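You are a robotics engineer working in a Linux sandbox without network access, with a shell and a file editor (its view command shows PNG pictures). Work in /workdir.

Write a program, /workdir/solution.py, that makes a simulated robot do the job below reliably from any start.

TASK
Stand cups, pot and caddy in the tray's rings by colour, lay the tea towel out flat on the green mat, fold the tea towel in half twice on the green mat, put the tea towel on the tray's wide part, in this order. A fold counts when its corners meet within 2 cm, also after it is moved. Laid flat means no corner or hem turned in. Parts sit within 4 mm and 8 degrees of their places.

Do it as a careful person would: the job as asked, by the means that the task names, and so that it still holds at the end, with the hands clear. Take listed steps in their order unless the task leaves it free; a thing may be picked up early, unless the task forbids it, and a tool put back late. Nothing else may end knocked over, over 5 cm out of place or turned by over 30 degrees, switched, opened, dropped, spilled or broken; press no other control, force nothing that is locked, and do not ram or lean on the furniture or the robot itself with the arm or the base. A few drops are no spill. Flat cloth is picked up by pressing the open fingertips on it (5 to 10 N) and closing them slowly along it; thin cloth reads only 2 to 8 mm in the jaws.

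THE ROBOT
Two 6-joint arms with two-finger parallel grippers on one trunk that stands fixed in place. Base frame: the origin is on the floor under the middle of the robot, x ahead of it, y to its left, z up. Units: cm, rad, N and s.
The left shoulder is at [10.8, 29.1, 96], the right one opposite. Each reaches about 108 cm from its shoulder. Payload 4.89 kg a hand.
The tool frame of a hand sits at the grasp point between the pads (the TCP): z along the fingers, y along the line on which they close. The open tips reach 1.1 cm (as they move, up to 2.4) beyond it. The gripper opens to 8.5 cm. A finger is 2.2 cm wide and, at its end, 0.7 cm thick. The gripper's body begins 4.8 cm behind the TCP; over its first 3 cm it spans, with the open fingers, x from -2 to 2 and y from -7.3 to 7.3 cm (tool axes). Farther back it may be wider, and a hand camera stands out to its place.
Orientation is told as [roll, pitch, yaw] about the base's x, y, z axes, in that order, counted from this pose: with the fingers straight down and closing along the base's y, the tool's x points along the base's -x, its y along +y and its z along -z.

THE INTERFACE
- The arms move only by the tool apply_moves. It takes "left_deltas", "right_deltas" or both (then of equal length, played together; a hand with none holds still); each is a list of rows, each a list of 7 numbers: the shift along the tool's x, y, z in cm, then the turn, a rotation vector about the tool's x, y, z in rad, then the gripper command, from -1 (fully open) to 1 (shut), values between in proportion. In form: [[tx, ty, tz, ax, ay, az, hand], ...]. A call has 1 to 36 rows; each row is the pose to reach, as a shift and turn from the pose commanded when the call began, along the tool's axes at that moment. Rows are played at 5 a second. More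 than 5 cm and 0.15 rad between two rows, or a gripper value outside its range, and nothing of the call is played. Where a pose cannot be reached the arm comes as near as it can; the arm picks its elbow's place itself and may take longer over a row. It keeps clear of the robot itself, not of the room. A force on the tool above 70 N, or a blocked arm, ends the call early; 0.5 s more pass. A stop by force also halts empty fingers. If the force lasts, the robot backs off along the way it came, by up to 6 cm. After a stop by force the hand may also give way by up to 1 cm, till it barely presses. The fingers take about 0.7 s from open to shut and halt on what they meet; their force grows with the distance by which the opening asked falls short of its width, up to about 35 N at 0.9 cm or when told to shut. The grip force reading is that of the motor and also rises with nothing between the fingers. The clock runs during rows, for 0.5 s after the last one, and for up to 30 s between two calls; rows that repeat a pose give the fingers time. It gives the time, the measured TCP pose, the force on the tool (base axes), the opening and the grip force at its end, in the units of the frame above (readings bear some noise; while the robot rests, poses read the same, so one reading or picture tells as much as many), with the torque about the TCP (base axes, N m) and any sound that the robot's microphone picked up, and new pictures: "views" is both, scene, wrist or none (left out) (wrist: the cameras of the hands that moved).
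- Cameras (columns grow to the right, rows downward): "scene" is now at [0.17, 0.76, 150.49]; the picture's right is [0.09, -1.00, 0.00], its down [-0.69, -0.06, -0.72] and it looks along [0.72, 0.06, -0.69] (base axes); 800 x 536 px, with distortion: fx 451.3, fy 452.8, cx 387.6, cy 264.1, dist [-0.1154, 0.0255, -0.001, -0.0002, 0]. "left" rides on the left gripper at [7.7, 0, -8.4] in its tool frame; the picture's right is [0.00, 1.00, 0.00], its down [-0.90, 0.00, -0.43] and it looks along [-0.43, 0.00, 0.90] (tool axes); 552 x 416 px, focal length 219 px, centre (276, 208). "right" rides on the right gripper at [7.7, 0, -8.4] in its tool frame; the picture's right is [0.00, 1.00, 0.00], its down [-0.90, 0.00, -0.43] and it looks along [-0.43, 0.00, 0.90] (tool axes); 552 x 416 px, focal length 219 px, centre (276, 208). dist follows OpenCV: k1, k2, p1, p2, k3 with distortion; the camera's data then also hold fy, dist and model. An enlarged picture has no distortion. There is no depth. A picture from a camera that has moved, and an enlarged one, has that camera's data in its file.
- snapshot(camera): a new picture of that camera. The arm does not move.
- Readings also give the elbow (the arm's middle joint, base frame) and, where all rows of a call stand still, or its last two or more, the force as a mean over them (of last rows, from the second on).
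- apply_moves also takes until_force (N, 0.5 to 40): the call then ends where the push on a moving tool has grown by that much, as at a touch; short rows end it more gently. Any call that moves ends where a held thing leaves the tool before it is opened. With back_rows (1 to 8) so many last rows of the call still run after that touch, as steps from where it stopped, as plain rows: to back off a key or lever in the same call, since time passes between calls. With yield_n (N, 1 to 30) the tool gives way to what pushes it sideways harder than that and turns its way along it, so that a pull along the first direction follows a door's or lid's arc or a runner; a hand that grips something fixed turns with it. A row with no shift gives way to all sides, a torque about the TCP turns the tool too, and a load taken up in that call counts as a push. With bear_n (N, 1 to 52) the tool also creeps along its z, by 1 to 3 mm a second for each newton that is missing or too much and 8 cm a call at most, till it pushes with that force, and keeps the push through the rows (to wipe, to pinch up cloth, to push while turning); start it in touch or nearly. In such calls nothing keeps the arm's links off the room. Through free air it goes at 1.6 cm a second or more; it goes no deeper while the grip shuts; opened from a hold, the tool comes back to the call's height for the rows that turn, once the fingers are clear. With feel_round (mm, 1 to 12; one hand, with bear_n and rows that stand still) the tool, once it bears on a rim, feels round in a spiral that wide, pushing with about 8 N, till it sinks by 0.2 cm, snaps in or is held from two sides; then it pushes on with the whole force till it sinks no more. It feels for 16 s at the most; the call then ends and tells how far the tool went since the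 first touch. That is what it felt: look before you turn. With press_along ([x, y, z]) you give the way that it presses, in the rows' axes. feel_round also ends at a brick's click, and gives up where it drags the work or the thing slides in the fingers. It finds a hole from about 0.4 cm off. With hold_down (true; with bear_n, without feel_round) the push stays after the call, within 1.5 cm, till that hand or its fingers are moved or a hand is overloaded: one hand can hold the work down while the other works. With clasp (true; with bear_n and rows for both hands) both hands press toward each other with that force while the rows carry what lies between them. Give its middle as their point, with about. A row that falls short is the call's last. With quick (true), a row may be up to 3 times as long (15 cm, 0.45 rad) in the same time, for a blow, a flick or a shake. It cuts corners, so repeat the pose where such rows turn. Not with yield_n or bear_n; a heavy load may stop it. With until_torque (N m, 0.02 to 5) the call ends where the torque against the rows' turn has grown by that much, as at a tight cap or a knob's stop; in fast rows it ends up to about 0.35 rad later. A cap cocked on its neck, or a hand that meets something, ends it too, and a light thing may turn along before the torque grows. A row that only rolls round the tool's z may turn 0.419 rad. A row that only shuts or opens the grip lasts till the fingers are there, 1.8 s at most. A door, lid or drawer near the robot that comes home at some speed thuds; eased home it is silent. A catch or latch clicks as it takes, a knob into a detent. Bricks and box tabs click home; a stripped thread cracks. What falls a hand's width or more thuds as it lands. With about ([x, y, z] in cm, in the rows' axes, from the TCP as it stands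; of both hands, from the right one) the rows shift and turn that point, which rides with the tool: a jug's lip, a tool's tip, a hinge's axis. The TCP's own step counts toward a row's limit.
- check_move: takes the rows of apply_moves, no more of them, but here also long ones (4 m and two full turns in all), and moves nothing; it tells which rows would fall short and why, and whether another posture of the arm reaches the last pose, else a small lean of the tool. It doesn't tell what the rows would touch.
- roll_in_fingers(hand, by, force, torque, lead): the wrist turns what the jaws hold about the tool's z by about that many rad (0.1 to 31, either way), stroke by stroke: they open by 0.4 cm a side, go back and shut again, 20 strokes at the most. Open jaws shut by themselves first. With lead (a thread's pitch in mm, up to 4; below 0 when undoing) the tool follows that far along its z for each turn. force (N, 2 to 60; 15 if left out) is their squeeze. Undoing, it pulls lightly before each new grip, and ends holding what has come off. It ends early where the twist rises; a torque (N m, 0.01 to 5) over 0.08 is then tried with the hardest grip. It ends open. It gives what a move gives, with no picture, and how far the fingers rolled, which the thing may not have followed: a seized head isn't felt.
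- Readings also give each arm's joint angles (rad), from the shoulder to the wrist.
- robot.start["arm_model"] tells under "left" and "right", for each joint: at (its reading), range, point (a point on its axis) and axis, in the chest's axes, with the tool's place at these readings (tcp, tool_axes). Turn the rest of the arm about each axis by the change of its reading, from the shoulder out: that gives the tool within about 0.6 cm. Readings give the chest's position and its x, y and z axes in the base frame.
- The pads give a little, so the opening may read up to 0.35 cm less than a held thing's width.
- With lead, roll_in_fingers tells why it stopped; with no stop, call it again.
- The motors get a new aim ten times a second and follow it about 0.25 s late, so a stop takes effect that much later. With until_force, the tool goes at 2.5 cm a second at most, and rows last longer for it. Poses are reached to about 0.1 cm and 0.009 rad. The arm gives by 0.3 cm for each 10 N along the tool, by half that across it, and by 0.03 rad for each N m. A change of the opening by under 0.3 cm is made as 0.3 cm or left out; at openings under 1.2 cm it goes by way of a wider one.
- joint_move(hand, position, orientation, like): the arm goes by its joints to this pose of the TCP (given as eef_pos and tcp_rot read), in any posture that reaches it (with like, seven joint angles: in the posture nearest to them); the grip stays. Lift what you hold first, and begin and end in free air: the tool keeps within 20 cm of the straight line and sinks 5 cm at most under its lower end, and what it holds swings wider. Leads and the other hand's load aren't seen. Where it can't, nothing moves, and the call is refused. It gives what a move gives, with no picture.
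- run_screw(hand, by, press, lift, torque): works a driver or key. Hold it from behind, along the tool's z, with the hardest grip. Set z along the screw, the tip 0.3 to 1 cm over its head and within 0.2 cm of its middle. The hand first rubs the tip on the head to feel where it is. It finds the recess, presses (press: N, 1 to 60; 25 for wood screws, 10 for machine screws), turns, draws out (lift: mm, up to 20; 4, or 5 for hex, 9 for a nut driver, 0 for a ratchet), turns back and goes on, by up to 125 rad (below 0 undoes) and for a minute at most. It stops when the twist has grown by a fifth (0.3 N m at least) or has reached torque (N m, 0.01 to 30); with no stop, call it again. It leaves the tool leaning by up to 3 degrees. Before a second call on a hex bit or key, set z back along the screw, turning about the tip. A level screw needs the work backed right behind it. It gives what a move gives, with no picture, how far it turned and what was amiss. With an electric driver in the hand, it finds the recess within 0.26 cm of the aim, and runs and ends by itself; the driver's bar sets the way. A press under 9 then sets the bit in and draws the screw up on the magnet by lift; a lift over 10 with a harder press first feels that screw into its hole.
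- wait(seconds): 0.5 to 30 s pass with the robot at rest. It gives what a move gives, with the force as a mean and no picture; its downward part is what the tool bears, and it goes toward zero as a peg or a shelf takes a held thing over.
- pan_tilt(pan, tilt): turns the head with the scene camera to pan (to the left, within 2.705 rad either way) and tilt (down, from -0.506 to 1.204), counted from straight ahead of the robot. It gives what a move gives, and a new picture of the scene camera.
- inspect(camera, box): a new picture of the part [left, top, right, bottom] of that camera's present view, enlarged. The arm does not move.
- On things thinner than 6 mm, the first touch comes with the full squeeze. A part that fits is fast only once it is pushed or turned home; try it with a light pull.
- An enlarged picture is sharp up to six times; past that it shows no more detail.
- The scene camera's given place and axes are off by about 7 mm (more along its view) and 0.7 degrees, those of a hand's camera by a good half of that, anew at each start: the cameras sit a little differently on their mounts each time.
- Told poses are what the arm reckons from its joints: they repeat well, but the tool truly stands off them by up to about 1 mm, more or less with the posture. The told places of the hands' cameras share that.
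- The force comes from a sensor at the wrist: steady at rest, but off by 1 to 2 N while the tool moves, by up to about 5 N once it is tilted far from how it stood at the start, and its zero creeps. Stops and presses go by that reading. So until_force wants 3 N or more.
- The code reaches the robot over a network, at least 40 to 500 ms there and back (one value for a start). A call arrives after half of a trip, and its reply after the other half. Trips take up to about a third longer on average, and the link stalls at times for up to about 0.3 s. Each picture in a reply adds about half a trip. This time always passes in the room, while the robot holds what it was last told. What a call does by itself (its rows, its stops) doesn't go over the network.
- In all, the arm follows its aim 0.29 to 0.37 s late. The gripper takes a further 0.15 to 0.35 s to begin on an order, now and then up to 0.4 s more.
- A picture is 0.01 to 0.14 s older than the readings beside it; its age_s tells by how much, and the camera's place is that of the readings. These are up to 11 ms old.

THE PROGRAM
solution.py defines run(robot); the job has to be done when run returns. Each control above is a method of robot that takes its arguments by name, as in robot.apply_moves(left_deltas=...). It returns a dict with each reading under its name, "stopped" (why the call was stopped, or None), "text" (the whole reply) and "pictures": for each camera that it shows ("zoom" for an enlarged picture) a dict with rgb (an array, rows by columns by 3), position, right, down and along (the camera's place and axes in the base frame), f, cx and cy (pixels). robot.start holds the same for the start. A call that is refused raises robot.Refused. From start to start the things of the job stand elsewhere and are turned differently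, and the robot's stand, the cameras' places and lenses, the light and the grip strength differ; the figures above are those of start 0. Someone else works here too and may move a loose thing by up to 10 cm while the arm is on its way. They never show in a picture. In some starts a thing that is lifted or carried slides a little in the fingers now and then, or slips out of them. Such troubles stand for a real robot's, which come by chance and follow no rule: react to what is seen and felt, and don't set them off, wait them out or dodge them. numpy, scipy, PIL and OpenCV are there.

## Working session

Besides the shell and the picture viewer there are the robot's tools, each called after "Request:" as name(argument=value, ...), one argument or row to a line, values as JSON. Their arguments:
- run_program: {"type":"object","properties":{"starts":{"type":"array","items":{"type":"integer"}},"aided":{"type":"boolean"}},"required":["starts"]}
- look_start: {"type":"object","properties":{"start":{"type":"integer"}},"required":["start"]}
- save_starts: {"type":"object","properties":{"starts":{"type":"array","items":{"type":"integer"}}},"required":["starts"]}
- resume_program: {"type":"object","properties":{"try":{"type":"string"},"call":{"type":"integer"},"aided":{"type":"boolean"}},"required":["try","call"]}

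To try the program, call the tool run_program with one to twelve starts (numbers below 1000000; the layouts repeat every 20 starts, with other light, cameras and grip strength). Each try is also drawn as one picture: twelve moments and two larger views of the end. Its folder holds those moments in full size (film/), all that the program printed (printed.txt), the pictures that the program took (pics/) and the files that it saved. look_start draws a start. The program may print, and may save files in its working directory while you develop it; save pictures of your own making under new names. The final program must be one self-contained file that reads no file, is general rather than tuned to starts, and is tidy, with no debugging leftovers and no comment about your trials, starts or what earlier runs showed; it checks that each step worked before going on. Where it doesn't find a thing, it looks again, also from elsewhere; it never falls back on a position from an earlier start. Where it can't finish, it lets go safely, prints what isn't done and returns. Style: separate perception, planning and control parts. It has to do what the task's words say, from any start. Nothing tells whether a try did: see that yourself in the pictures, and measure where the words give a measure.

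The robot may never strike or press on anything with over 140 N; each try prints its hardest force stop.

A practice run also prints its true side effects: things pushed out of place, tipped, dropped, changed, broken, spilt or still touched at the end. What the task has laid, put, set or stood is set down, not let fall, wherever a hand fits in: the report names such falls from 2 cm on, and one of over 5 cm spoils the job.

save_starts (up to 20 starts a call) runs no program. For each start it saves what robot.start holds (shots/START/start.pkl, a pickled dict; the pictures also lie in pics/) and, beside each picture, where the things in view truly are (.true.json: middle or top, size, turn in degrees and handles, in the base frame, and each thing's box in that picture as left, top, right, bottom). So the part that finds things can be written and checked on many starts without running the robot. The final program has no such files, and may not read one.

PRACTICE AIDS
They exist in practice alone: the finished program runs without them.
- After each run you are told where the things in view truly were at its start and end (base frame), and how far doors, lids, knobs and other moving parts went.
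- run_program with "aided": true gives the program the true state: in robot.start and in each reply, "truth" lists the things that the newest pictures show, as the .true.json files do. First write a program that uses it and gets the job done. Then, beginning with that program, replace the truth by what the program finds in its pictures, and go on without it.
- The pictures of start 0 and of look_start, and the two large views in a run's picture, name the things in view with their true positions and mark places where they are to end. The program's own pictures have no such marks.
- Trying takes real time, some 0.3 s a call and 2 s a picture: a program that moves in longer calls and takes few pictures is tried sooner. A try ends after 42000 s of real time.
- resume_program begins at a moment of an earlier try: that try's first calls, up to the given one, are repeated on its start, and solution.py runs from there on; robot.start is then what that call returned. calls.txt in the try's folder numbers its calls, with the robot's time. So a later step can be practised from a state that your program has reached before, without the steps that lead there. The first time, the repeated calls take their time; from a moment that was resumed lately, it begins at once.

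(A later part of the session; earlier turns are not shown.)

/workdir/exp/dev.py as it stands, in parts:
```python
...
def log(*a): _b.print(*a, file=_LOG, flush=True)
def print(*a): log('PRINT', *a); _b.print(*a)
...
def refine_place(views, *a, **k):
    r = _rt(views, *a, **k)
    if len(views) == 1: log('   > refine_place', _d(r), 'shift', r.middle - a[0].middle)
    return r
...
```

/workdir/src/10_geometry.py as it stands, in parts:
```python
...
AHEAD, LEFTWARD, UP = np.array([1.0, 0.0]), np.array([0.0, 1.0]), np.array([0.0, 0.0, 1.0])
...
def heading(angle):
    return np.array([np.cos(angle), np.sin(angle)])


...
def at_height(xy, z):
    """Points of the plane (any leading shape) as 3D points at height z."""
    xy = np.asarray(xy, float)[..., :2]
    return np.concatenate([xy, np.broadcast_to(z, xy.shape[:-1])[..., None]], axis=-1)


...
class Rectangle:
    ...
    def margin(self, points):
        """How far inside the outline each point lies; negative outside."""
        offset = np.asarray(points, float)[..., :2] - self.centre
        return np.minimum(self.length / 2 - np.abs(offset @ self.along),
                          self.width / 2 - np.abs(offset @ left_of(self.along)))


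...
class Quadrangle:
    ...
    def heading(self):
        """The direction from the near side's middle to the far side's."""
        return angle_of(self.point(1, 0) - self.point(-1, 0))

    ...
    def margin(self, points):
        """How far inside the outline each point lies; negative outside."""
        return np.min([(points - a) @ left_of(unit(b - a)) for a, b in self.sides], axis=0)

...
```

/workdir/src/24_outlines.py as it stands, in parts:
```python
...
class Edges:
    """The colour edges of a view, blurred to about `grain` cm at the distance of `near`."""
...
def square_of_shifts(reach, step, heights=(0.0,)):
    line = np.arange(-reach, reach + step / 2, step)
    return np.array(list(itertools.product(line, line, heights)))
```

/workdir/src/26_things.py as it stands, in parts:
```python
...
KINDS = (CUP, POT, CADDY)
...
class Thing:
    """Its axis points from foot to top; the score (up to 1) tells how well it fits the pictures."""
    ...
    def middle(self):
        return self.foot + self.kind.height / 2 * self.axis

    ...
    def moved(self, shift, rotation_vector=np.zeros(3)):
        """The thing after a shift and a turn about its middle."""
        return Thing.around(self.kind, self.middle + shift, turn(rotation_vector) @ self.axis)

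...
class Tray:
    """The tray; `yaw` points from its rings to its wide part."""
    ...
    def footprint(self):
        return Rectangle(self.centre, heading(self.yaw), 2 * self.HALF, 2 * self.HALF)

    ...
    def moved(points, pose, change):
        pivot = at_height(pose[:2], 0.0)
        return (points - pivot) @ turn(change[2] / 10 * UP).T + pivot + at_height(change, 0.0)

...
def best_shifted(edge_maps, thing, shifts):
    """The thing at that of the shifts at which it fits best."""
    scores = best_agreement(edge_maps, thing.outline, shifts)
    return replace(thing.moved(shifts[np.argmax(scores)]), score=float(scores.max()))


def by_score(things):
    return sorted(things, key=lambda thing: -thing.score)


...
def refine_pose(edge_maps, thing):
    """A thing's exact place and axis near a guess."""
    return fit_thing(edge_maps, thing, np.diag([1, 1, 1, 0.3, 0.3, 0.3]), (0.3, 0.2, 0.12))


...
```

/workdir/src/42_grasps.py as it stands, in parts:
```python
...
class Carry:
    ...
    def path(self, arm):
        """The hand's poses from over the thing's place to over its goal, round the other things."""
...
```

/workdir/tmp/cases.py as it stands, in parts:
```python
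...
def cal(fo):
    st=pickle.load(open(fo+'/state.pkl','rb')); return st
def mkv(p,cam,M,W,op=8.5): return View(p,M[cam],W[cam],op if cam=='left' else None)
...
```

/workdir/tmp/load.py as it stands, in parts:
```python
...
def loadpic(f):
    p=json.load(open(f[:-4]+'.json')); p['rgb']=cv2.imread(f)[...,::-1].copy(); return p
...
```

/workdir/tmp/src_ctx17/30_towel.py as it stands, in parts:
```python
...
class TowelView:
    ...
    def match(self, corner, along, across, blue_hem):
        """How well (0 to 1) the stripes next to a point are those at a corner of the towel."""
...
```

```bash
cd /workdir; for s in runs/041_start* runs/038_start*; do echo -n "${s#runs/} "; grep "survey_tea_set" $s/log.txt | tail -1 | tr '|' '\n' | sed 's/.*\(cup\|pot\|caddy\) \[[^]]*\].* sc \([.0-9]*\) err \(\[[^]]*\]\)/\1 \2 \3/' | tr '\n' '|' | cut -c1-200; echo; done; grep -h "refine_tray" runs/042_start78/log.txt | cut -c1-120 | head -20; grep -n -A7 "sc 0.57 err \[ 0.07  0.25" runs/042_start78/log.txt | cut -c1-220
```

```text
041_start72    > survey_tea_set [('cup', array([101.14,  46.47,  72.7 ]), 0.78, 'err [0.14 0.07 0.1 ] tilt 0'), ('cup', array([101.85,  39.75,  72.7 ]), 0.74, 'err [0.15 0.05 0.1 ] tilt 0'), ('pot', array([102.59

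041_start73    > survey_tea_set [('cup', array([82.1 , 32.44, 72.66]), 0.82, 'err [0.2  0.04 0.06] tilt 0'), ('cup', array([81.82, 25.71, 72.66]), 0.81, 'err [0.22 0.01 0.06] tilt 0'), ('pot', array([82.48, 39.32

041_start74    > survey_tea_set [('cup', array([105.76,  45.79,  72.7 ]), 0.79, 'err [-0.14  0.19  0.1 ] tilt 0'), ('cup', array([106.91,  38.92,  72.7 ]), 0.72, 'err [-0.09  0.12  0.1 ] tilt 0'), ('pot', array([

041_start75    > survey_tea_set [('cup', array([82.12, 15.82, 72.65]), 0.84, 'err [0.12 0.12 0.05] tilt 0'), ('pot', array([60.14,  4.07, 72.05]), 0.6, 'err [ 0.14 -0.03  0.05] tilt 0'), ('caddy', array([81.32,  

041_start76    > survey_tea_set [('cup', array([93.98, 25.49, 72.58]), 0.74, 'err [ 0.18 -0.01 -0.02] tilt 0'), ('cup', array([100.65,  24.34,  72.58]), 0.66, 'err [ 0.25 -0.06 -0.02] tilt 0'), ('pot', array([87.

041_start77    > survey_tea_set [('cup', array([86.12, 34.89, 72.53]), 0.82, 'err [ 0.22  0.09 -0.07] tilt 0'), ('cup', array([92.91, 34.66, 72.53]), 0.72, 'err [ 0.31  0.06 -0.07] tilt 0'), ('pot', array([99.73,

041_start78    > survey_tea_set [('cup', array([85.11, 20.47, 72.64]), 0.82, 'err [-0.19  0.17  0.04] tilt 0'), ('cup', array([85.14, 27.33, 72.64]), 0.8, 'err [-0.16  0.13  0.04] tilt 0'), ('pot', array([85.11, 

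041_start79    > survey_tea_set [('cup', array([79.43, 23.9 , 72.65]), 0.8, 'err [-0.17  0.    0.35] tilt 10'), ('pot', array([78.42, 37.5 , 72.65]), 0.79, 'err [ 0.32 -0.1   0.05] tilt 0'), ('caddy', array([77.7

041_start80    > survey_tea_set [('cup', array([84.89, 47.86, 72.74]), 0.84, 'err [-0.01  0.06  0.14] tilt 0'), ('cup', array([91.57, 47.82, 72.74]), 0.8, 'err [-0.03  0.12  0.14] tilt 0'), ('pot', array([98.52, 

041_start81    > survey_tea_set [('cup', array([78.89, 25.5 , 72.65]), 0.84, 'err [0.09 0.2  0.05] tilt 0'), ('cup', array([78.94, 32.32, 72.65]), 0.83, 'err [0.04 0.22 0.05] tilt 0'), ('pot', array([79.01, 39.07

041_start82    > survey_tea_set [('cup', array([84.27, 26.5 , 72.65]), 0.84, 'err [ 0.17 -0.1   0.05] tilt 0'), ('cup', array([84.6 , 33.41, 72.65]), 0.82, 'err [ 0.2  -0.09  0.05] tilt 0'), ('pot', array([84.71,

041_start83    > survey_tea_set [('cup', array([94.37, 27.11, 72.65]), 0.71, 'err [0.07 0.01 0.05] tilt 0'), ('cup', array([100.9 ,  27.45,  72.65]), 0.62, 'err [0.   0.05 0.05] tilt 0'), ('pot', array([87.37, 26

038_start60    > survey_tea_set [('cup', array([84.69, 47.32, 72.62]), 0.89, 'err [ 0.09 -0.08  0.02] tilt 0'), ('cup', array([91.57, 47.25, 72.62]), 0.81, 'err [ 0.07 -0.05  0.02] tilt 0'), ('pot', array([98.34,

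038_start61    > survey_tea_set [('cup', array([78.88, 25.3 , 72.64]), 0.87, 'err [ 0.08 -0.    0.04] tilt 0'), ('cup', array([78.96, 32.09, 72.64]), 0.82, 'err [ 0.06 -0.01  0.04] tilt 0'), ('pot', array([79.06,

038_start62    > survey_tea_set [('cup', array([84.44, 26.78, 72.63]), 0.83, 'err [ 0.14 -0.02  0.03] tilt 0'), ('cup', array([84.66, 33.51, 72.63]), 0.8, 'err [0.26 0.01 0.03] tilt 0'), ('pot', array([84.66, 40.

038_start63    > survey_tea_set [('cup', array([93.85, 26.97, 72.61]), 0.75, 'err [-0.15 -0.13  0.01] tilt 0'), ('cup', array([100.74,  27.22,  72.61]), 0.62, 'err [-0.16 -0.08  0.01] tilt 0'), ('pot', array([87.

038_start64    > survey_tea_set [('cup', array([102.51,  26.35,  72.67]), 0.74, 'err [ 0.11 -0.15  0.07] tilt 0'), ('cup', array([109.25,  27.38,  72.67]), 0.72, 'err [ 0.15 -0.22  0.07] tilt 0'), ('pot', array([

038_start65    > survey_tea_set [('cup', array([82.62, 33.71, 72.67]), 0.82, 'err [0.02 0.11 0.07] tilt 0'), ('cup', array([81.77, 40.37, 72.67]), 0.81, 'err [0.07 0.17 0.07] tilt 0'), ('pot', array([84.41, 20.22

038_start66    > survey_tea_set [('cup', array([82.42, 27.53, 72.64]), 0.84, 'err [0.12 0.23 0.04] tilt 0'), ('cup', array([82.64, 20.79, 72.64]), 0.83, 'err [0.24 0.29 0.14] tilt 3'), ('pot', array([82.23, 34.3 

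038_start67    > survey_tea_set [('cup', array([85.65, 20.12, 72.63]), 0.81, 'err [ 0.05 -0.08  0.03] tilt 0'), ('cup', array([85.15, 26.94, 72.63]), 0.75, 'err [ 0.05 -0.06  0.03] tilt 0'), ('pot', array([84.74,

038_start68    > survey_tea_set [('cup', array([84.55, 26.75, 72.63]), 0.84, 'err [-0.05  0.05  0.03] tilt 0'), ('cup', array([84.8 , 33.52, 72.63]), 0.77, 'err [0.1  0.02 0.13] tilt 3'), ('pot', array([84.97, 40

038_start69    > survey_tea_set [('cup', array([84.09, 37.27, 72.65]), 0.85, 'err [-0.01  0.07  0.05] tilt 0'), ('cup', array([84.51, 30.35, 72.65]), 0.83, 'err [0.01 0.05 0.05] tilt 0'), ('pot', array([83.72, 44

038_start70 
038_start71    > survey_tea_set [('cup', array([82.46, 26.62, 72.67]), 0.82, 'err [-0.04  0.12  0.07] tilt 0'), ('cup', array([81.93, 33.38, 72.67]), 0.8, 'err [-0.07  0.18  0.07] tilt 0'), ('pot', array([81.55, 

   > refine_tray (array([95.24, 30.83]), np.float64(0.87), 'err [-0.16  0.23] -0.1')
   > refine_tray (array([95.28, 30.83]), np.float64(0.7), 'err [-0.12  0.23] -0.0')
   > refine_tray (array([95.24, 30.84]), np.float64(0.73), 'err [-0.16  0.24] -0.1')
   > refine_tray (array([95.42, 30.71]), np.float64(0.9), 'err [0.02 0.11] -0.2')
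   > refine_tray (array([95.4 , 30.68]), np.float64(0.93), 'err [-0.    0.08] -0.2')
   > refine_tray (array([95.29, 30.84]), np.float64(0.82), 'err [-0.21  0.24] -0.2')
   > refine_tray (array([95.26, 30.85]), np.float64(0.81), 'err [-0.24  0.25] -0.1')
   > refine_tray (array([95.28, 30.75]), np.float64(0.92), 'err [-0.12  0.15] 0.8')
   > refine_tray (array([95.28, 30.78]), np.float64(0.92), 'err [-0.12  0.18] 0.7')
   > refine_tray (array([95.24, 30.83]), np.float64(0.85), 'err [-0.16  0.23] -0.3')
   > refine_tray (array([95.28, 30.76]), np.float64(0.91), 'err [-0.12  0.16] 0.8')
   > refine_tray (array([95.31, 30.76]), np.float64(0.88), 'err [-0.09  0.16] 0.7')
   > refine_tray (array([95.44, 30.69]), np.float64(0.85), 'err [0.04 0.09] -0.3')
   > refine_tray (array([95.4 , 30.64]), np.float64(0.94), 'err [-0.    0.04] -0.4')
   > refine_tray (array([95.45, 30.77]), np.float64(0.9), 'err [0.05 0.17] -0.2')
   > refine_tray (array([95.44, 30.77]), np.float64(0.89), 'err [0.04 0.17] -0.3')
   > refine_tray (array([95.22, 30.83]), np.float64(0.77), 'err [-0.18  0.23] -0.3')
243:   > refine_held ('cup [85.27 20.45 81.81] tilt 0 az 167 sc 0.57 err [ 0.07  0.25 -0.09] tilt 5', 'shift', array([ 0.02, -0.01,  0.01]))
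244-   > refine_tray (array([95.28, 30.75]), np.float64(0.92), 'err [-0.12  0.15] 0.8')
245-171 real 1119 t 529.0 n5 l [85.16, 20.39, 78.48] [ 0.01 -0.1   1.1 ] F[-0.3, 0.5, -1.0] w5.47 g17.1 
246-172 pic left towel [[61.7, 44.2, 72.1], [60.0, 34.9, 72.1], [75.4, 20.5, 72.1], [62.4, 25.4, 72.1]] 0.18 77.5
247-   > refine_held ('cup [85.   20.57 77.15] tilt 0 az -5 sc 0.57 err [-0.1   0.27 -0.15] tilt 5', 'shift', array([-0.21,  0.1 ,  0.01]))
248-   > refine_tray (array([95.28, 30.78]), np.float64(0.92), 'err [-0.12  0.18] 0.7')
249-173 real 1126 t 533.0 n17 l [85.4, 20.22, 76.9] [-0.  -0.1  1.1] F[0.4, 1.4, -0.5] w5.47 g17.0 stopped in row 13 (left hand): the force on the tool changed by as muc
250-174 real 1128 t 534.5 n1 l [85.4, 20.22, 76.9] [-0.  -0.1  1.1] F[0.0, 0.9, 0.1] w6.21 g0.0 
```

```bash
cd /workdir; cat > tmp/t92.py <<'EOF'
import re,glob,sys,numpy as np
for f in sorted(glob.glob(f'/workdir/runs/{sys.argv[1]}_start*/log.txt')):
    L=open(f).read().split('\n'); out=[]
    for i,l in enumerate(L):
        if 'refine_held' in l and i+2<len(L) and 'force on the tool' in L[i+2]:
            m=re.search(r"'(\w+) \[ *([-\d.]+) +([-\d.]+) +([-\d.]+) *\] tilt (\d+) .*sc ([\d.]+) err \[ *([-\d.]+) +([-\d.]+) +([-\d.]+) *\] tilt (\d+)",l)
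            z1=float(re.search(r'l \[[^,]*, [^,]*, ([\d.]+)\]',L[i-2])[1]); z2=float(re.search(r'l \[[^,]*, [^,]*, ([\d.]+)\]',L[i+2])[1])
            h={'cup':2.6}.get(m[1],2.85); foot=float(m[4])-h-(z1-z2)-72.63
            out.append(f"{m[1]} {foot:.2f}/{foot+0.03-float(m[9]):.2f} t{m[10]}"+(' FEEL' if ' n2 ' in L[i+3] else ''))
    print(f.split('/')[-2],' | '.join(out))
EOF
python3 tmp/t92.py 042; grep -h -A1 -B1 "feel\|felt" runs/04[12]*/calls.txt | head -20
```

```text
042_start60 caddy 0.34/0.21 t1 | pot 0.07/0.05 t0
042_start61 cup 0.06/-0.04 t0 | pot 0.09/0.00 t0
042_start62 cup 0.09/0.02 t0 | cup 0.04/-0.02 t0 | pot 0.06/-0.02 t0 | caddy -0.11/0.13 t3
042_start63 cup 0.09/0.01 t2 | pot 0.00/0.01 t3 | caddy -0.01/-0.02 t0
042_start64 cup 0.25/0.02 t0 | cup 0.19/0.14 t4 | caddy -0.02/0.04 t0
042_start66 cup 0.02/-0.02 t0 | cup 0.08/0.05 t0 | pot -0.12/-0.03 t4 | caddy 0.11/0.06 t2
042_start68 cup 0.18/0.12 t4 | cup 0.11/0.11 t2 | pot 0.01/0.14 t3 | caddy -0.01/0.06 t0
042_start72 caddy 0.46/0.52 t4 FEEL | pot 0.06/0.03 t1 | cup 0.13/0.02 t0 | cup 0.14/0.05 t0
042_start74 caddy 0.13/0.04 t0 | pot 0.02/0.03 t2 | cup 0.46/0.19 t0 FEEL | cup 0.44/0.28 t0 FEEL | cup 0.31/0.23 t1
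042_start75 cup 0.10/0.08 t0 | cup 0.15/0.00 t1 | pot -0.04/-0.08 t0 | caddy -0.02/0.01 t0
042_start77 caddy -0.06/-0.05 t0 | pot 0.03/-0.01 t1 | pot 0.40/0.49 t0 FEEL | pot -1.78/1.16 t18 FEEL | cup -0.53/0.74 t41 | cup 0.07/0.12 t2 | cup 1.13/0.94 t3 FEEL | cup 1.00/0.82 t3 FEEL | cup 0.60/0.73 t3 FEEL
042_start78 cup -0.15/0.08 t1 | cup 0.34/0.52 t5 | cup -0.08/0.05 t2 | pot -0.04/-0.01 t0 | caddy -0.08/-0.04 t1
```

```bash
cd /workdir; grep -n -A22 "cup \[106.7   38.7 " runs/042_start74/log.txt | grep -v " pic " | cut -c1-200; grep -A12 "caddy \[103.29" runs/042_start72/log.txt | grep -v " pic " | head -5| cut -c1-200; grep -A5 "cup \[91.71 34.6 " runs/042_start77/log.txt | cut -c1-200; sed -n 1,3p runs/042_start74/calls.txt | cut -c1-300; grep -n "feel_round" runs/042_start74/calls.txt | cut -c1-400
```

```text
225:   > refine_held ('cup [106.7   38.7   82.22] tilt 0 az 179 sc 0.76 err [0.1  0.   0.22] tilt 0', 'shift', array([0.06, 0.06, 0.18]))
226-   > refine_tray (array([97.12, 33.84]), np.float64(0.85), 'err [-0.28 -0.06] 0.2')
227-150 real 1107 t 512.6 n5 l [106.23, 39.0, 78.5] [-0.   -0.7  -0.78] F[1.9, 2.9, -0.2] w5.44 g16.3 
229-   > refine_held ('cup [106.46  38.41  77.2 ] tilt 0 az 12 sc 0.79 err [-0.14 -0.19  0.3 ] tilt 0', 'shift', array([-0.24, -0.24,  0.04]))
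230-   > refine_tray (array([97.13, 33.84]), np.float64(0.83), 'err [-0.27 -0.06] 0.2')
231-152 real 1115 t 516.6 n17 l [106.44, 39.15, 76.99] [ 0.01 -0.7  -0.79] F[1.1, 0.4, 2.3] w5.44 g16.8 stopped in row 13 (left hand): the force on the tool changed by as muc
232-153 real 1154 t 533.6 n2 l [106.7, 38.96, 76.15] [ 0.02 -0.7  -0.78] F[2.2, 1.6, 1.0] w5.4 g14.9 stopped in row 2 (left hand): it sank and bears again, or is held from
233-154 real 1158 t 535.9 n1 l [106.7, 38.96, 76.16] [ 0.02 -0.7  -0.78] F[2.2, 2.4, 0.3] w6.22 g0.0 
234-155 real 1160 t 538.0 n6 l [106.67, 38.87, 82.72] [ 0.02 -0.7  -0.78] F[2.2, 3.0, -0.5] w6.22 g0.1 
235-   > plan_carry ('cup', array([100.72,   8.1 ,  74.69]), array([105.73,  45.38,  75.29]), 0.0, array([ 1.66,  0.7 , -0.79, -0.79]))
236-156 real 1164 t 541.2 n9 l [100.34, 8.55, 83.46] [-0.   -0.7  -0.78] F[2.1, 3.0, -0.1] w7.22 g0.1 
238-   > refine_place cup [100.65   8.01  74.69] tilt 0 az 0 sc 0.70 err [-0.15  0.01  0.09] tilt 0 shift [-0.08 -0.09  0.  ]
239-158 real 1170 t 546.2 n18 l [100.23, 8.38, 76.2] [-0.   -0.7  -0.79] F[2.2, 2.5, 0.6] w7.22 g0.0 
240-159 real 1173 t 548.7 n1 l [100.22, 8.39, 76.21] [ 0.   -0.7  -0.79] F[1.9, 2.5, 0.8] w5.48 g16.3 
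241-160 real 1177 t 550.9 n6 l [100.24, 8.37, 83.35] [-0.   -0.7  -0.78] F[1.8, 2.4, -0.8] w5.48 g16.3 
242-161 real 1183 t 554.7 n14 l [101.58, 43.37, 83.47] [-0.01 -0.7  -0.78] F[1.9, 2.1, -0.2] w6.7 g0.1 
243-PRINT Looking again: dev: DROP cup.
244-162 real 1185 t 556.0 n1 l [101.58, 43.37, 83.43] [-0.01 -0.7  -0.78] F[1.8, 2.0, 0.1] w7.29 g0.1 
245-163 real 1187 t 558.2 n6 l [101.62, 43.38, 94.13] [-0.01 -0.7  -0.78] F[1.8, 2.5, -0.6] w7.29 g0.1 
246-164 real 1192 t 562.2 n15 l [47.92, 61.95, 103.77] [ 0.   -0.01 -0.  ] F[0.6, 0.2, 0.5] w8.47 g0.1 
   > refine_held ('caddy [103.29  25.9   77.47] tilt 0 az 70 sc 0.91 err [-0.01 -0.1  -0.03] tilt 4', 'shift', array([ 0.01, -0.01,  0.02]))
   > refine_tray (array([92.07, 34.92]), np.float64(0.95), 'err [-0.03 -0.18] 0.2')
 83 real  461 t 243.4 n17 l [102.64, 25.4, 77.12] [ 0.    0.89 -2.36] F[-1.9, -1.2, 1.4] w4.89 g20.2 stopped in row 13 (left hand): the force on the tool changed by as muc
 84 real  496 t 261.1 n2 l [102.65, 25.88, 76.25] [-0.    0.88 -2.37] F[-6.3, -3.7, 8.4] w4.89 g20.0 
 85 real  499 t 263.3 n1 l [102.66, 25.89, 76.23] [-0.    0.88 -2.37] F[-2.0, -1.4, 1.0] w5.47 g0.1 
   > refine_held ('cup [91.71 34.6  77.  ] tilt 0 az 163 sc 0.33 err [-0.09 -0.2  -0.1 ] tilt 3', 'shift', array([-0.  , -0.27, -0.02]))
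   > refine_tray (array([96.57, 25.14]), np.float64(0.48), 'err [1.67 0.54] 2.6')
294 real 1861 t 1007.1 n20 l [91.72, 35.04, 77.67] [-0.  -0.9 -0. ] F[-0.4, -0.5, 1.8] w5.48 g22.6 stopped in row 14 (left hand): the force on the tool changed by as muc
295 real 1896 t 1024.7 n2 l [91.78, 34.53, 77.04] [ 0.01 -0.91  0.03] F[-1.0, 0.4, 8.1] w5.32 g20.7 
296 real 1900 t 1026.6 n1 l [91.77, 34.53, 77.03] [ 0.01 -0.91  0.03] F[0.4, 0.2, 1.1] w6.24 g0.1 
297 real 1902 t 1028.7 n6 l [91.81, 34.53, 83.27] [ 0.01 -0.9   0.03] F[0.2, 0.2, 0.4] w6.24 g0.1 
1 2.8 s apply_moves
2 3.1 s snapshot
3 6.2 s apply_moves
```

```bash
cd /workdir; cat tmp/load.py tmp/cases.py tmp/t85.py; cat src/24_outlines.py; ls runs/042_start61/pics | tr '\n' ' ' | sed 's/[0-9]*_[a-z]*.json //g'; ls runs/042_start61/pics/*true* | head -3
```

```text
import glob,pickle,json,time,sys,os
for f in sorted(glob.glob('/workdir/src/*.py')): exec(compile(open(f).read(),f,'exec'))
def thing(truth, name): return [t for t in truth if t['name'] == name]
def data(s): return pickle.load(open(f'/workdir/runs/006_start{s}/data.pkl','rb'))
def loadpic(f):
    p=json.load(open(f[:-4]+'.json')); p['rgb']=cv2.imread(f)[...,::-1].copy(); return p
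def save(img,f='m'): cv2.imwrite(f'/workdir/tmp/{f}.png',np.clip(img,0,255).astype(np.uint8)[...,::-1])
def tile(ims,cols):
    h=max(i.shape[0] for i in ims); w=max(i.shape[1] for i in ims); rows=-(-len(ims)//cols)
    W=np.zeros((h*rows,w*cols,3),np.float32)
    for k,i in enumerate(ims): W[k//cols*h:k//cols*h+i.shape[0],k%cols*w:k%cols*w+i.shape[1]]=i
    return W
SS=(0,3,5,7,9,12,14,16)
np.set_printoptions(precision=2,suppress=True,linewidth=160)
# saved surveys with tipped things: list of dict(name, views, close, truth, tray, table)
exec(open('/workdir/tmp/load.py').read())
def cal(fo):
    st=pickle.load(open(fo+'/state.pkl','rb')); return st
def mkv(p,cam,M,W,op=8.5): return View(p,M[cam],W[cam],op if cam=='left' else None)
def get_cases():
    out=[]
    st=cal('/workdir/runs/021_start22'); table=Table(st['z'],Rectangle(**st['mat'])); tray=Tray(**st['tea_set']['tray'])
    for x in pickle.load(open('/workdir/runs/021_start22/drops.pkl','rb')):
        vs=[mkv(p,c,st['mounts'],st['whites']) for c,p in x['pics']]
        out.append(dict(name=f"d{x['n']}",views=vs[:3],close=vs[3:],truth=[(t['name'],t['centre'],t['tilt']) for t in x['truth'] if t['centre'][2]>0],tray=tray,table=table,kind=x['kind']))
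    cf='/workdir/tmp/cal2.pkl'
    if not os.path.exists(cf):
        ns={}; exec(open('/workdir/tmp/t70.py').read().split("if __name__")[0],ns); C={}
        for fo in ('038_start60','041_start75','041_start79'):
            table,W,M,rest=ns['replay_calib']('/workdir/runs/'+fo); C[fo]=(table.z,table.mat.__dict__,W,M)
        pickle.dump(C,open(cf,'wb'))
    C=pickle.load(open(cf,'rb'))
    for fo,names,tr,truth in (('038_start60',('074_zoom','077_left','079_left'),(95.0,37.6,-90),[('caddy',(104,33,75),90)]),
        ('041_start75',('114_zoom','116_left','119_left'),(91.6,26.4,3),[('cup',(70.5,13.0,74.6),85)]),
        ('041_start75',('122_zoom','125_left','127_left'),(91.6,26.4,3),[('cup',(70.5,13.0,74.6),85)]),
        ('041_start79',('104_zoom','106_left','109_left'),(88.6,35.1,6),[('cup',(79.6,23.9,75.5),12),('cup',(78.9,30.7,75.4),80)])):
        z,mat,W,M=C[fo]
        vs=[mkv(loadpic(f'/workdir/runs/{fo}/pics/{n}.png'),'left' if 'left' in n else 'scene',M,W) for n in names]
        out.append(dict(name=fo[-2:],views=vs,close=[],truth=truth,tray=Tray(np.array(tr[:2]),math.radians(tr[2]),z),table=Table(z,Rectangle(**mat)),M=M,W=W))
    return out
def desc(t): return f"{t.kind.name} {t.middle} tilt {math.degrees(t.tilt):.0f} az {math.degrees(angle_of(t.axis)):.0f} sc {t.score:.2f}"
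def crop(v,t,r=5.0,n=300,draw=True):
    mid=t.middle; a=unit(mid-v.position); e1=unit(np.cross(a,UP)); e2=np.cross(a,e1)
    g=np.linspace(-r,r,n); P=mid+g[None,:,None]*e1+g[:,None,None]*e2
    im=np.ascontiguousarray(np.clip(v.sample(v.rgb,P)[0],0,255).astype(np.uint8))
    if draw:
        for p in t.outline(v)[0]:
            d=p-v.position; q=v.position+d*((mid-v.position)@a)/(d@a)-mid
            cv2.circle(im,(int(round((q@e1+r)/(2*r)*(n-1))),int(round((q@e2+r)/(2*r)*(n-1)))),1,(255,0,255),-1)
    return im
# standing search + doubtful path on saved first and second surveys
ns=open('/workdir/tmp/t70.py').read().split("if __name__")[0]; exec(ns)
def desc(t): return f"{t.kind.name} {np.round(t.middle,1)} {math.degrees(t.tilt):.0f} {t.score:.2f}"
C=pickle.load(open('/workdir/tmp/calibs.pkl','rb'))
for c in C[int(sys.argv[1])::2]:
    table=Table(c['z'],Rectangle(**c['mat'])); rest=c['rest']; tray=Tray(**c['tray'])
    zs=[i for i,f in enumerate(rest) if i+2<len(rest) and 'zoom' in f and 'left' in rest[i+1] and 'left' in rest[i+2]][:2]
    for i in zs:
        views=[mk(f,c['W'],c['M']) for f in rest[i:i+3]]
        tr,fit=refine_tray(views,tray); tray=tr if fit>0.45 else find_tray(views,*table.tray_side,table.z)
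        ths=find_standing(views,table.tray_side,tray)
        for t in ths:
            if t.tilt>0: print(c['fo'][-2:],'LEANS',desc(t))
        for k in KINDS:
            if sum(t.kind is k for t in ths)<k.count:
                print(c['fo'][-2:],os.path.basename(rest[i]),len(ths),' | '.join(desc(t) for t in find_likely(views,k,table.tray_side,tray,ths)),flush=True)


# ======================================================================================
# Perception: matching the outlines of known shapes to a picture's edges
# ======================================================================================

class Edges:
    """The colour edges of a view, blurred to about `grain` cm at the distance of `near`."""

    def __init__(self, view, near, grain):
        self.view = view
        self.pixels_per_cm = view.focal[0] / distance(view.position, near)
        blur = max(0.8, grain * self.pixels_per_cm)
        smooth = cv2.GaussianBlur(np.log(view.rgb + 25.0), (0, 0), max(0.8, blur / 2))
        dx, dy = (cv2.Sobel(smooth, cv2.CV_32F, *order) for order in ((1, 0), (0, 1)))
        tensor = np.dstack([(dx * dx + dy * dy).sum(axis=2), (dx * dx - dy * dy).sum(axis=2),
                            2 * (dx * dy).sum(axis=2)])
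        self.tensor = cv2.GaussianBlur(tensor, (0, 0), blur / 2)
        noise = 1.5 * np.median(self.tensor[..., 0]) + 1e-4
        self.direction = np.float32(self.tensor[..., 1:] / (self.tensor[..., :1] + noise))

    def normals(self, points, tangents):
        step = self.view.project(points + 0.05 * tangents)[0] - self.view.project(points)[0]
        step /= np.maximum(np.linalg.norm(step, axis=-1, keepdims=True), 1e-9)
        return np.stack([-step[..., 1], step[..., 0]], axis=-1)

    @staticmethod
    def doubled(normals):
        x, y = normals[..., 0], normals[..., 1]
        return np.stack([x * x - y * y, 2 * x * y], axis=-1)

    def agreement(self, points, tangents, shifts):
        """For each shift of an outline: summed edge agreement, and how many points are seen."""
        wanted = self.doubled(self.normals(points, tangents))
        found, seen = self.view.sample(self.direction, points + shifts[:, None])
        return ((found * wanted).sum(axis=-1) * seen).sum(axis=-1), seen.sum(axis=-1)

    def nearest(self, points, tangents, reach):
        """The strongest edge within reach across each outline point: pixel, normal, weight."""
        pixels, seen = self.view.project(points)
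        normals = self.normals(points, tangents)
        offsets = np.linspace(-1, 1, 25) * max(reach * self.pixels_per_cm, 1.5)
        lines = np.float32(pixels[:, None] + offsets[:, None] * normals[:, None])
        wanted = self.doubled(normals)[:, None]
        across = (cv2.remap(self.tensor, lines, None, cv2.INTER_CUBIC)[..., 1:] * wanted).sum(-1)
        aligned = (cv2.remap(self.direction, lines, None, cv2.INTER_LINEAR) * wanted).sum(-1)
        peaks = (across >= np.roll(across, 1, axis=1)) & (across >= np.roll(across, -1, axis=1))
        peaks[:, [0, -1]] = False
        merit = peaks * np.maximum(across, 0) ** 0.25 * (1.2 - (offsets / offsets[-1]) ** 2)
        rows, best = np.arange(len(points)), np.argmax(merit, axis=1)
        weights = np.maximum(aligned[rows, best], 0) * peaks[rows, best] * seen
        return lines[rows, best], normals, weights


def best_agreement(edge_maps, outline_in, shifts):
    """Mean agreement (-1 to 1) of an outline over several views, for each shift."""
    total, count = np.zeros(len(shifts)), np.zeros(len(shifts))
    for edges in edge_maps:
        points, tangents = outline_in(edges.view)
        if len(points):
            agreement, seen = edges.agreement(points, tangents, shifts)
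            total += agreement / len(points)
            count += seen / len(points)
    return total / np.maximum(count, 0.6 * len(edge_maps))


def fit_outline(edge_maps, outline_in, moved, pose, reaches):
    """Refines a pose. outline_in(view, pose) gives the outline's points and tangents there,
    and moved(points, pose, change) the same points after a small change of the pose."""
    pose = np.array(pose, float)
    for reach in reaches:
        matches = []
        for edges in edge_maps:
            points, tangents = outline_in(edges.view, pose)
            if len(points):
                matches.append((edges, points, *edges.nearest(points, tangents, reach)))

        def misfits(change):
            parts = [weights / edges.pixels_per_cm * (normals * (
                edges.view.project(moved(points, pose, change))[0] - pixels)).sum(axis=1)
                for edges, points, pixels, normals, weights in matches]
            return np.concatenate(parts + [0.02 * change])

        pose = pose + optimize.least_squares(misfits, np.zeros(len(pose)), loss="cauchy",
                                             f_scale=reach / 4).x
    return pose


def square_to(axis):
    """Two directions that are square to an axis and to each other."""
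    first = unit(np.cross(axis, np.eye(3)[np.argmin(np.abs(axis))]))
    return np.array([first, np.cross(axis, first)])


def circles(foot, axis, rounds, count):
    """Points and tangents of circles round an axis, each given by its height and radius."""
    angles = np.arange(count) * 2 * math.pi / count
    outward = np.stack([np.cos(angles), np.sin(angles)], axis=1) @ square_to(axis)
    points = [foot + height * axis + radius * outward for height, radius in rounds]
    return np.reshape(points, (-1, 3)), np.tile(np.cross(axis, outward), (len(rounds), 1))


def silhouette(view, cloud, count):
    """Points and tangents along the outer outline of a convex cloud of points."""
    local = (cloud - view.position) @ view.axes
    if local[:, 2].min() < 1:
        return np.zeros((0, 3)), np.zeros((0, 3))
    flat = np.float32(1000 * local[:, :2] / local[:, 2:])
    order = cv2.convexHull(flat, returnPoints=False)[:, 0]
    order = np.append(order, order[0])
    travelled = np.r_[0, np.cumsum(np.linalg.norm(np.diff(flat[order], axis=0), axis=1))]
    stations = (np.arange(count) + 0.5) * travelled[-1] / count
    piece = np.searchsorted(travelled, stations) - 1
    share = (stations - travelled[piece]) / np.diff(travelled)[piece]
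    steps = np.diff(cloud[order], axis=0)[piece]
    return (cloud[order[piece]] + share[:, None] * steps,
            steps / np.linalg.norm(steps, axis=1, keepdims=True))


def joined(outlines):
    return tuple(np.concatenate(part) for part in zip(*outlines))


def directions(count):
    """Directions that are evenly spread over all of space."""
    heights, angles = 1 - (2 * np.arange(count) + 1) / count, np.arange(count) * math.pi * (3 - 5 ** 0.5)
    return at_height(np.sqrt(1 - heights ** 2)[:, None] * heading(angles).T, heights)


def square_of_shifts(reach, step, heights=(0.0,)):
    line = np.arange(-reach, reach + step / 2, step)
    return np.array(list(itertools.product(line, line, heights)))
000_left.png 000_right.png 000_scene.png 002_right.png 005_scene.png 013_right.png 014_left.png 016_right.png 017_left.png 020_right.png 021_left.png 023_right.png 024_left.png 027_zoom.png 028_zoom.png 030_left.png 033_left.png 036_left.png 047_zoom.png 049_left.png 052_left.png 055_left.png 061_left.png 064_left.png 070_left.png 077_left.png 079_left.png 085_left.png 095_zoom.png 098_left.png 100_left.png ls: cannot access 'runs/042_start61/pics/*true*': No such file or directory
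```

```bash
cd /workdir; cat > tmp/t93.py <<'EOF'
exec(open('/workdir/tmp/cases.py').read())
import re
K={k.name:k for k in KINDS}
def surveys(fo):
    st=cal(fo) if os.path.exists(fo+'/state.pkl') else None
    if not st: return
    fs=sorted(glob.glob(fo+'/pics/*.png'))[3:]; L=open(fo+'/log.txt').read().split('\n'); k=-1; z=None; tr=None
    for l in L:
        m=re.match(r'\s*\d+ pic (\w+)',l)
        if m:
            k+=1
            if m[1]=='scene': z=k
        if 'survey_tea_set' in l and 'tilt' in l and '>' in l:
            ths=[(K[m[0]],np.array(m[1:4],float),int(m[4]),float(m[5]),np.array(m[6:9],float),int(m[9])) for m in re.findall(r"(\w+) \[ *([-\d.]+) +([-\d.]+) +([-\d.]+) *\] tilt (\d+) az [-\d]+ sc ([\d.]+) err \[ *([-\d.]+) +([-\d.]+) +([-\d.]+) *\] tilt (\d+)",l)]
            yield st,fs[z+1:z+4] if 'scene' in fs[1] and 0 else [f for f in fs if 1][z+OFF(fs):z+OFF(fs)+3],ths
def OFF(fs): return 1
if __name__=='__main__' and len(sys.argv)>1:
  for fo in sorted(glob.glob('/workdir/runs/042_start*'))[int(sys.argv[1])::2]:
    for st,fs,ths in surveys(fo):
        if 'zoom' not in fs[0]: print('bad',fs); break
        tray=Tray(**st['tea_set']['tray']); views=[mkv(loadpic(f),'left' if 'left' in f[-10:] else 'scene',st['mounts'],st['whites']) for f in fs]
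        for kind,mid,tilt,sc,err,tt in ths:
            if tray.footprint.margin(mid)<0 or tt>30: continue
            t0=time.time(); up=refine_place(views,Thing(kind,at_height(mid,tray.floor_z),UP),0.8); em=[Edges(v,mid,0.06) for v in views]
            one=refine_pose(em,up)
            gs=by_score(best_shifted(em,up.moved(0.4*UP,a*at_height(heading(b),0)),square_of_shifts(0.8,0.1,(-0.2,0,0.2))) for a in (0.2,0.33) for b in np.arange(10)*math.pi/5)
            best=by_score(refine_pose(em,g) for g in gs[:2])[0]
            print(fo[-2:],kind.name,'true',tt,f"up {up.score:.2f} one {math.degrees(one.tilt):.0f} {one.score-up.score:+.2f} multi {math.degrees(best.tilt):.0f} {best.score-up.score:+.2f} dz {best.middle[2]-up.middle[2]:.2f} {time.time()-t0:.1f}s",flush=True)
EOF
(python3 tmp/t93.py 0 > tmp/a0.txt & python3 tmp/t93.py 1 > tmp/a1.txt; wait); cat tmp/a0.txt tmp/a1.txt | sort -k4,4n -k11,11n | awk '{print}' | cut -c1-90 | tail -75
```

```text
bad ['/workdir/runs/042_start60/pics/030_left.png', '/workdir/runs/042_start60/pics/033_le
bad ['/workdir/runs/042_start61/pics/030_left.png', '/workdir/runs/042_start61/pics/033_le
bad ['/workdir/runs/042_start62/pics/030_left.png', '/workdir/runs/042_start62/pics/033_le
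bad ['/workdir/runs/042_start63/pics/029_left.png', '/workdir/runs/042_start63/pics/032_le
bad ['/workdir/runs/042_start64/pics/032_left.png', '/workdir/runs/042_start64/pics/034_le
bad ['/workdir/runs/042_start66/pics/030_left.png', '/workdir/runs/042_start66/pics/033_le
bad ['/workdir/runs/042_start68/pics/030_left.png', '/workdir/runs/042_start68/pics/033_le
bad ['/workdir/runs/042_start72/pics/032_left.png', '/workdir/runs/042_start72/pics/034_le
bad ['/workdir/runs/042_start74/pics/030_left.png', '/workdir/runs/042_start74/pics/033_le
bad ['/workdir/runs/042_start75/pics/030_left.png', '/workdir/runs/042_start75/pics/033_le
bad ['/workdir/runs/042_start78/pics/030_left.png', '/workdir/runs/042_start78/pics/033_le
```

```bash
cd /workdir; sed -i 's/^def OFF(fs): return 1/def OFF(fs): return 0/' tmp/t93.py; (python3 tmp/t93.py 0 > tmp/a0.txt & python3 tmp/t93.py 1 > tmp/a1.txt; wait); cat tmp/a0.txt tmp/a1.txt | sort -k4,4n -k11,11n | cut -c1-90 | tail -55; cat tmp/a?.txt | wc -l
```

```text
72 cup true 0 up 0.76 one 1 +0.00 multi 6 -0.04 dz 0.19 0.9s
72 cup true 0 up 0.76 one 2 +0.00 multi 6 -0.04 dz 0.27 1.1s
74 caddy true 0 up 0.64 one 2 +0.01 multi 6 +0.01 dz -0.41 1.0s
74 caddy true 0 up 0.67 one 2 +0.01 multi 6 +0.01 dz 0.29 1.0s
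74 cup true 0 up 0.68 one 2 -0.01 multi 6 -0.00 dz 0.30 1.0s
74 cup true 0 up 0.68 one 3 -0.00 multi 6 -0.05 dz 0.43 1.1s
74 cup true 0 up 0.73 one 1 +0.01 multi 6 -0.04 dz -0.10 1.0s
75 caddy true 0 up 0.76 one 1 +0.01 multi 6 -0.04 dz 0.21 0.9s
60 cup true 0 up 0.86 one 0 +0.00 multi 7 -0.02 dz 0.21 1.1s
63 cup true 0 up 0.84 one 0 +0.00 multi 7 -0.01 dz -0.19 1.0s
64 caddy true 0 up 0.80 one 2 -0.02 multi 7 -0.01 dz -0.02 0.9s
64 cup true 0 up 0.80 one 0 -0.01 multi 7 -0.06 dz 0.26 1.0s
64 cup true 0 up 0.80 one 1 -0.00 multi 7 -0.05 dz 0.09 1.1s
66 cup true 0 up 0.80 one 0 +0.00 multi 7 -0.02 dz -0.02 0.9s
66 cup true 0 up 0.86 one 0 +0.01 multi 7 -0.04 dz 0.02 1.0s
75 cup true 0 up 0.86 one 0 +0.01 multi 7 -0.03 dz 0.12 0.9s
78 cup true 0 up 0.86 one 0 +0.00 multi 7 -0.06 dz -0.10 0.9s
60 cup true 0 up 0.93 one 0 -0.01 multi 8 -0.07 dz 0.22 1.0s
61 cup true 0 up 0.86 one 0 +0.00 multi 8 -0.04 dz 0.05 1.0s
62 cup true 0 up 0.83 one 0 +0.02 multi 8 -0.04 dz -0.03 1.0s
63 cup true 0 up 0.63 one 1 -0.00 multi 8 -0.01 dz 0.14 0.9s
63 cup true 0 up 0.73 one 0 +0.01 multi 8 -0.03 dz 0.12 1.0s
63 cup true 0 up 0.75 one 2 -0.04 multi 8 -0.02 dz -0.14 1.0s
63 cup true 0 up 0.76 one 3 +0.00 multi 8 -0.02 dz -0.06 1.0s
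64 cup true 0 up 0.77 one 1 -0.02 multi 8 -0.09 dz 0.02 1.0s
74 caddy true 0 up 0.67 one 2 +0.00 multi 8 +0.01 dz 0.30 1.0s
74 caddy true 0 up 0.69 one 2 +0.00 multi 8 -0.03 dz 0.05 0.9s
78 cup true 0 up 0.78 one 1 -0.00 multi 8 -0.04 dz -0.02 0.9s
78 cup true 0 up 0.83 one 0 -0.00 multi 8 -0.06 dz -0.00 1.0s
60 caddy true 0 up 0.63 one 2 +0.02 multi 9 -0.01 dz 0.17 0.9s
62 cup true 0 up 0.80 one 0 +0.01 multi 9 -0.05 dz 0.09 1.1s
63 caddy true 0 up 0.77 one 3 +0.01 multi 9 -0.05 dz 0.14 0.9s
64 cup true 0 up 0.71 one 1 -0.00 multi 9 -0.09 dz -0.15 1.1s
64 cup true 0 up 0.74 one 1 +0.02 multi 9 -0.11 dz 0.11 1.0s
66 cup true 0 up 0.83 one 0 -0.00 multi 9 -0.06 dz -0.02 1.0s
68 cup true 0 up 0.86 one 0 -0.00 multi 9 -0.10 dz 0.17 1.0s
74 caddy true 0 up 0.67 one 2 -0.01 multi 9 +0.00 dz 0.21 0.9s
74 cup true 0 up 0.83 one 1 +0.01 multi 9 -0.09 dz 0.04 1.0s
62 cup true 0 up 0.75 one 1 +0.02 multi 11 -0.06 dz 0.29 1.1s
64 cup true 0 up 0.82 one 1 +0.00 multi 11 -0.09 dz 0.25 1.0s
74 caddy true 0 up 0.67 one 2 -0.03 multi 13 -0.01 dz 0.22 0.9s
72 pot true 0 up 0.61 one 1 +0.02 multi 17 -0.03 dz -0.18 0.9s
60 caddy true 0 up 0.71 one 1 -0.00 multi 18 -0.04 dz -0.17 0.8s
74 pot true 0 up 0.71 one 3 -0.01 multi 19 -0.09 dz 0.10 0.9s
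74 caddy true 0 up 0.62 one 0 -0.01 multi 22 +0.05 dz 0.74 0.9s
68 cup true 3 up 0.78 one 3 +0.06 multi 7 +0.05 dz 0.20 1.0s
68 cup true 3 up 0.78 one 2 +0.06 multi 8 +0.03 dz 0.24 1.0s
74 cup true 3 up 0.60 one 0 +0.00 multi 9 -0.03 dz 0.74 1.1s
78 cup true 10 up 0.72 one 5 +0.07 multi 11 +0.10 dz 0.13 1.0s
78 cup true 13 up 0.67 one 5 +0.04 multi 12 +0.16 dz 0.40 1.0s
78 cup true 13 up 0.68 one 5 +0.04 multi 12 +0.17 dz 0.41 1.0s
78 cup true 13 up 0.60 one 4 +0.02 multi 13 +0.21 dz 0.49 1.1s
78 cup true 13 up 0.64 one 4 +0.04 multi 13 +0.20 dz 0.44 1.0s
61 cup true 19 up 0.59 one 4 -0.01 multi 21 +0.26 dz 0.56 1.1s
61 cup true 19 up 0.64 one 3 +0.00 multi 21 +0.23 dz 0.55 1.0s
97
```

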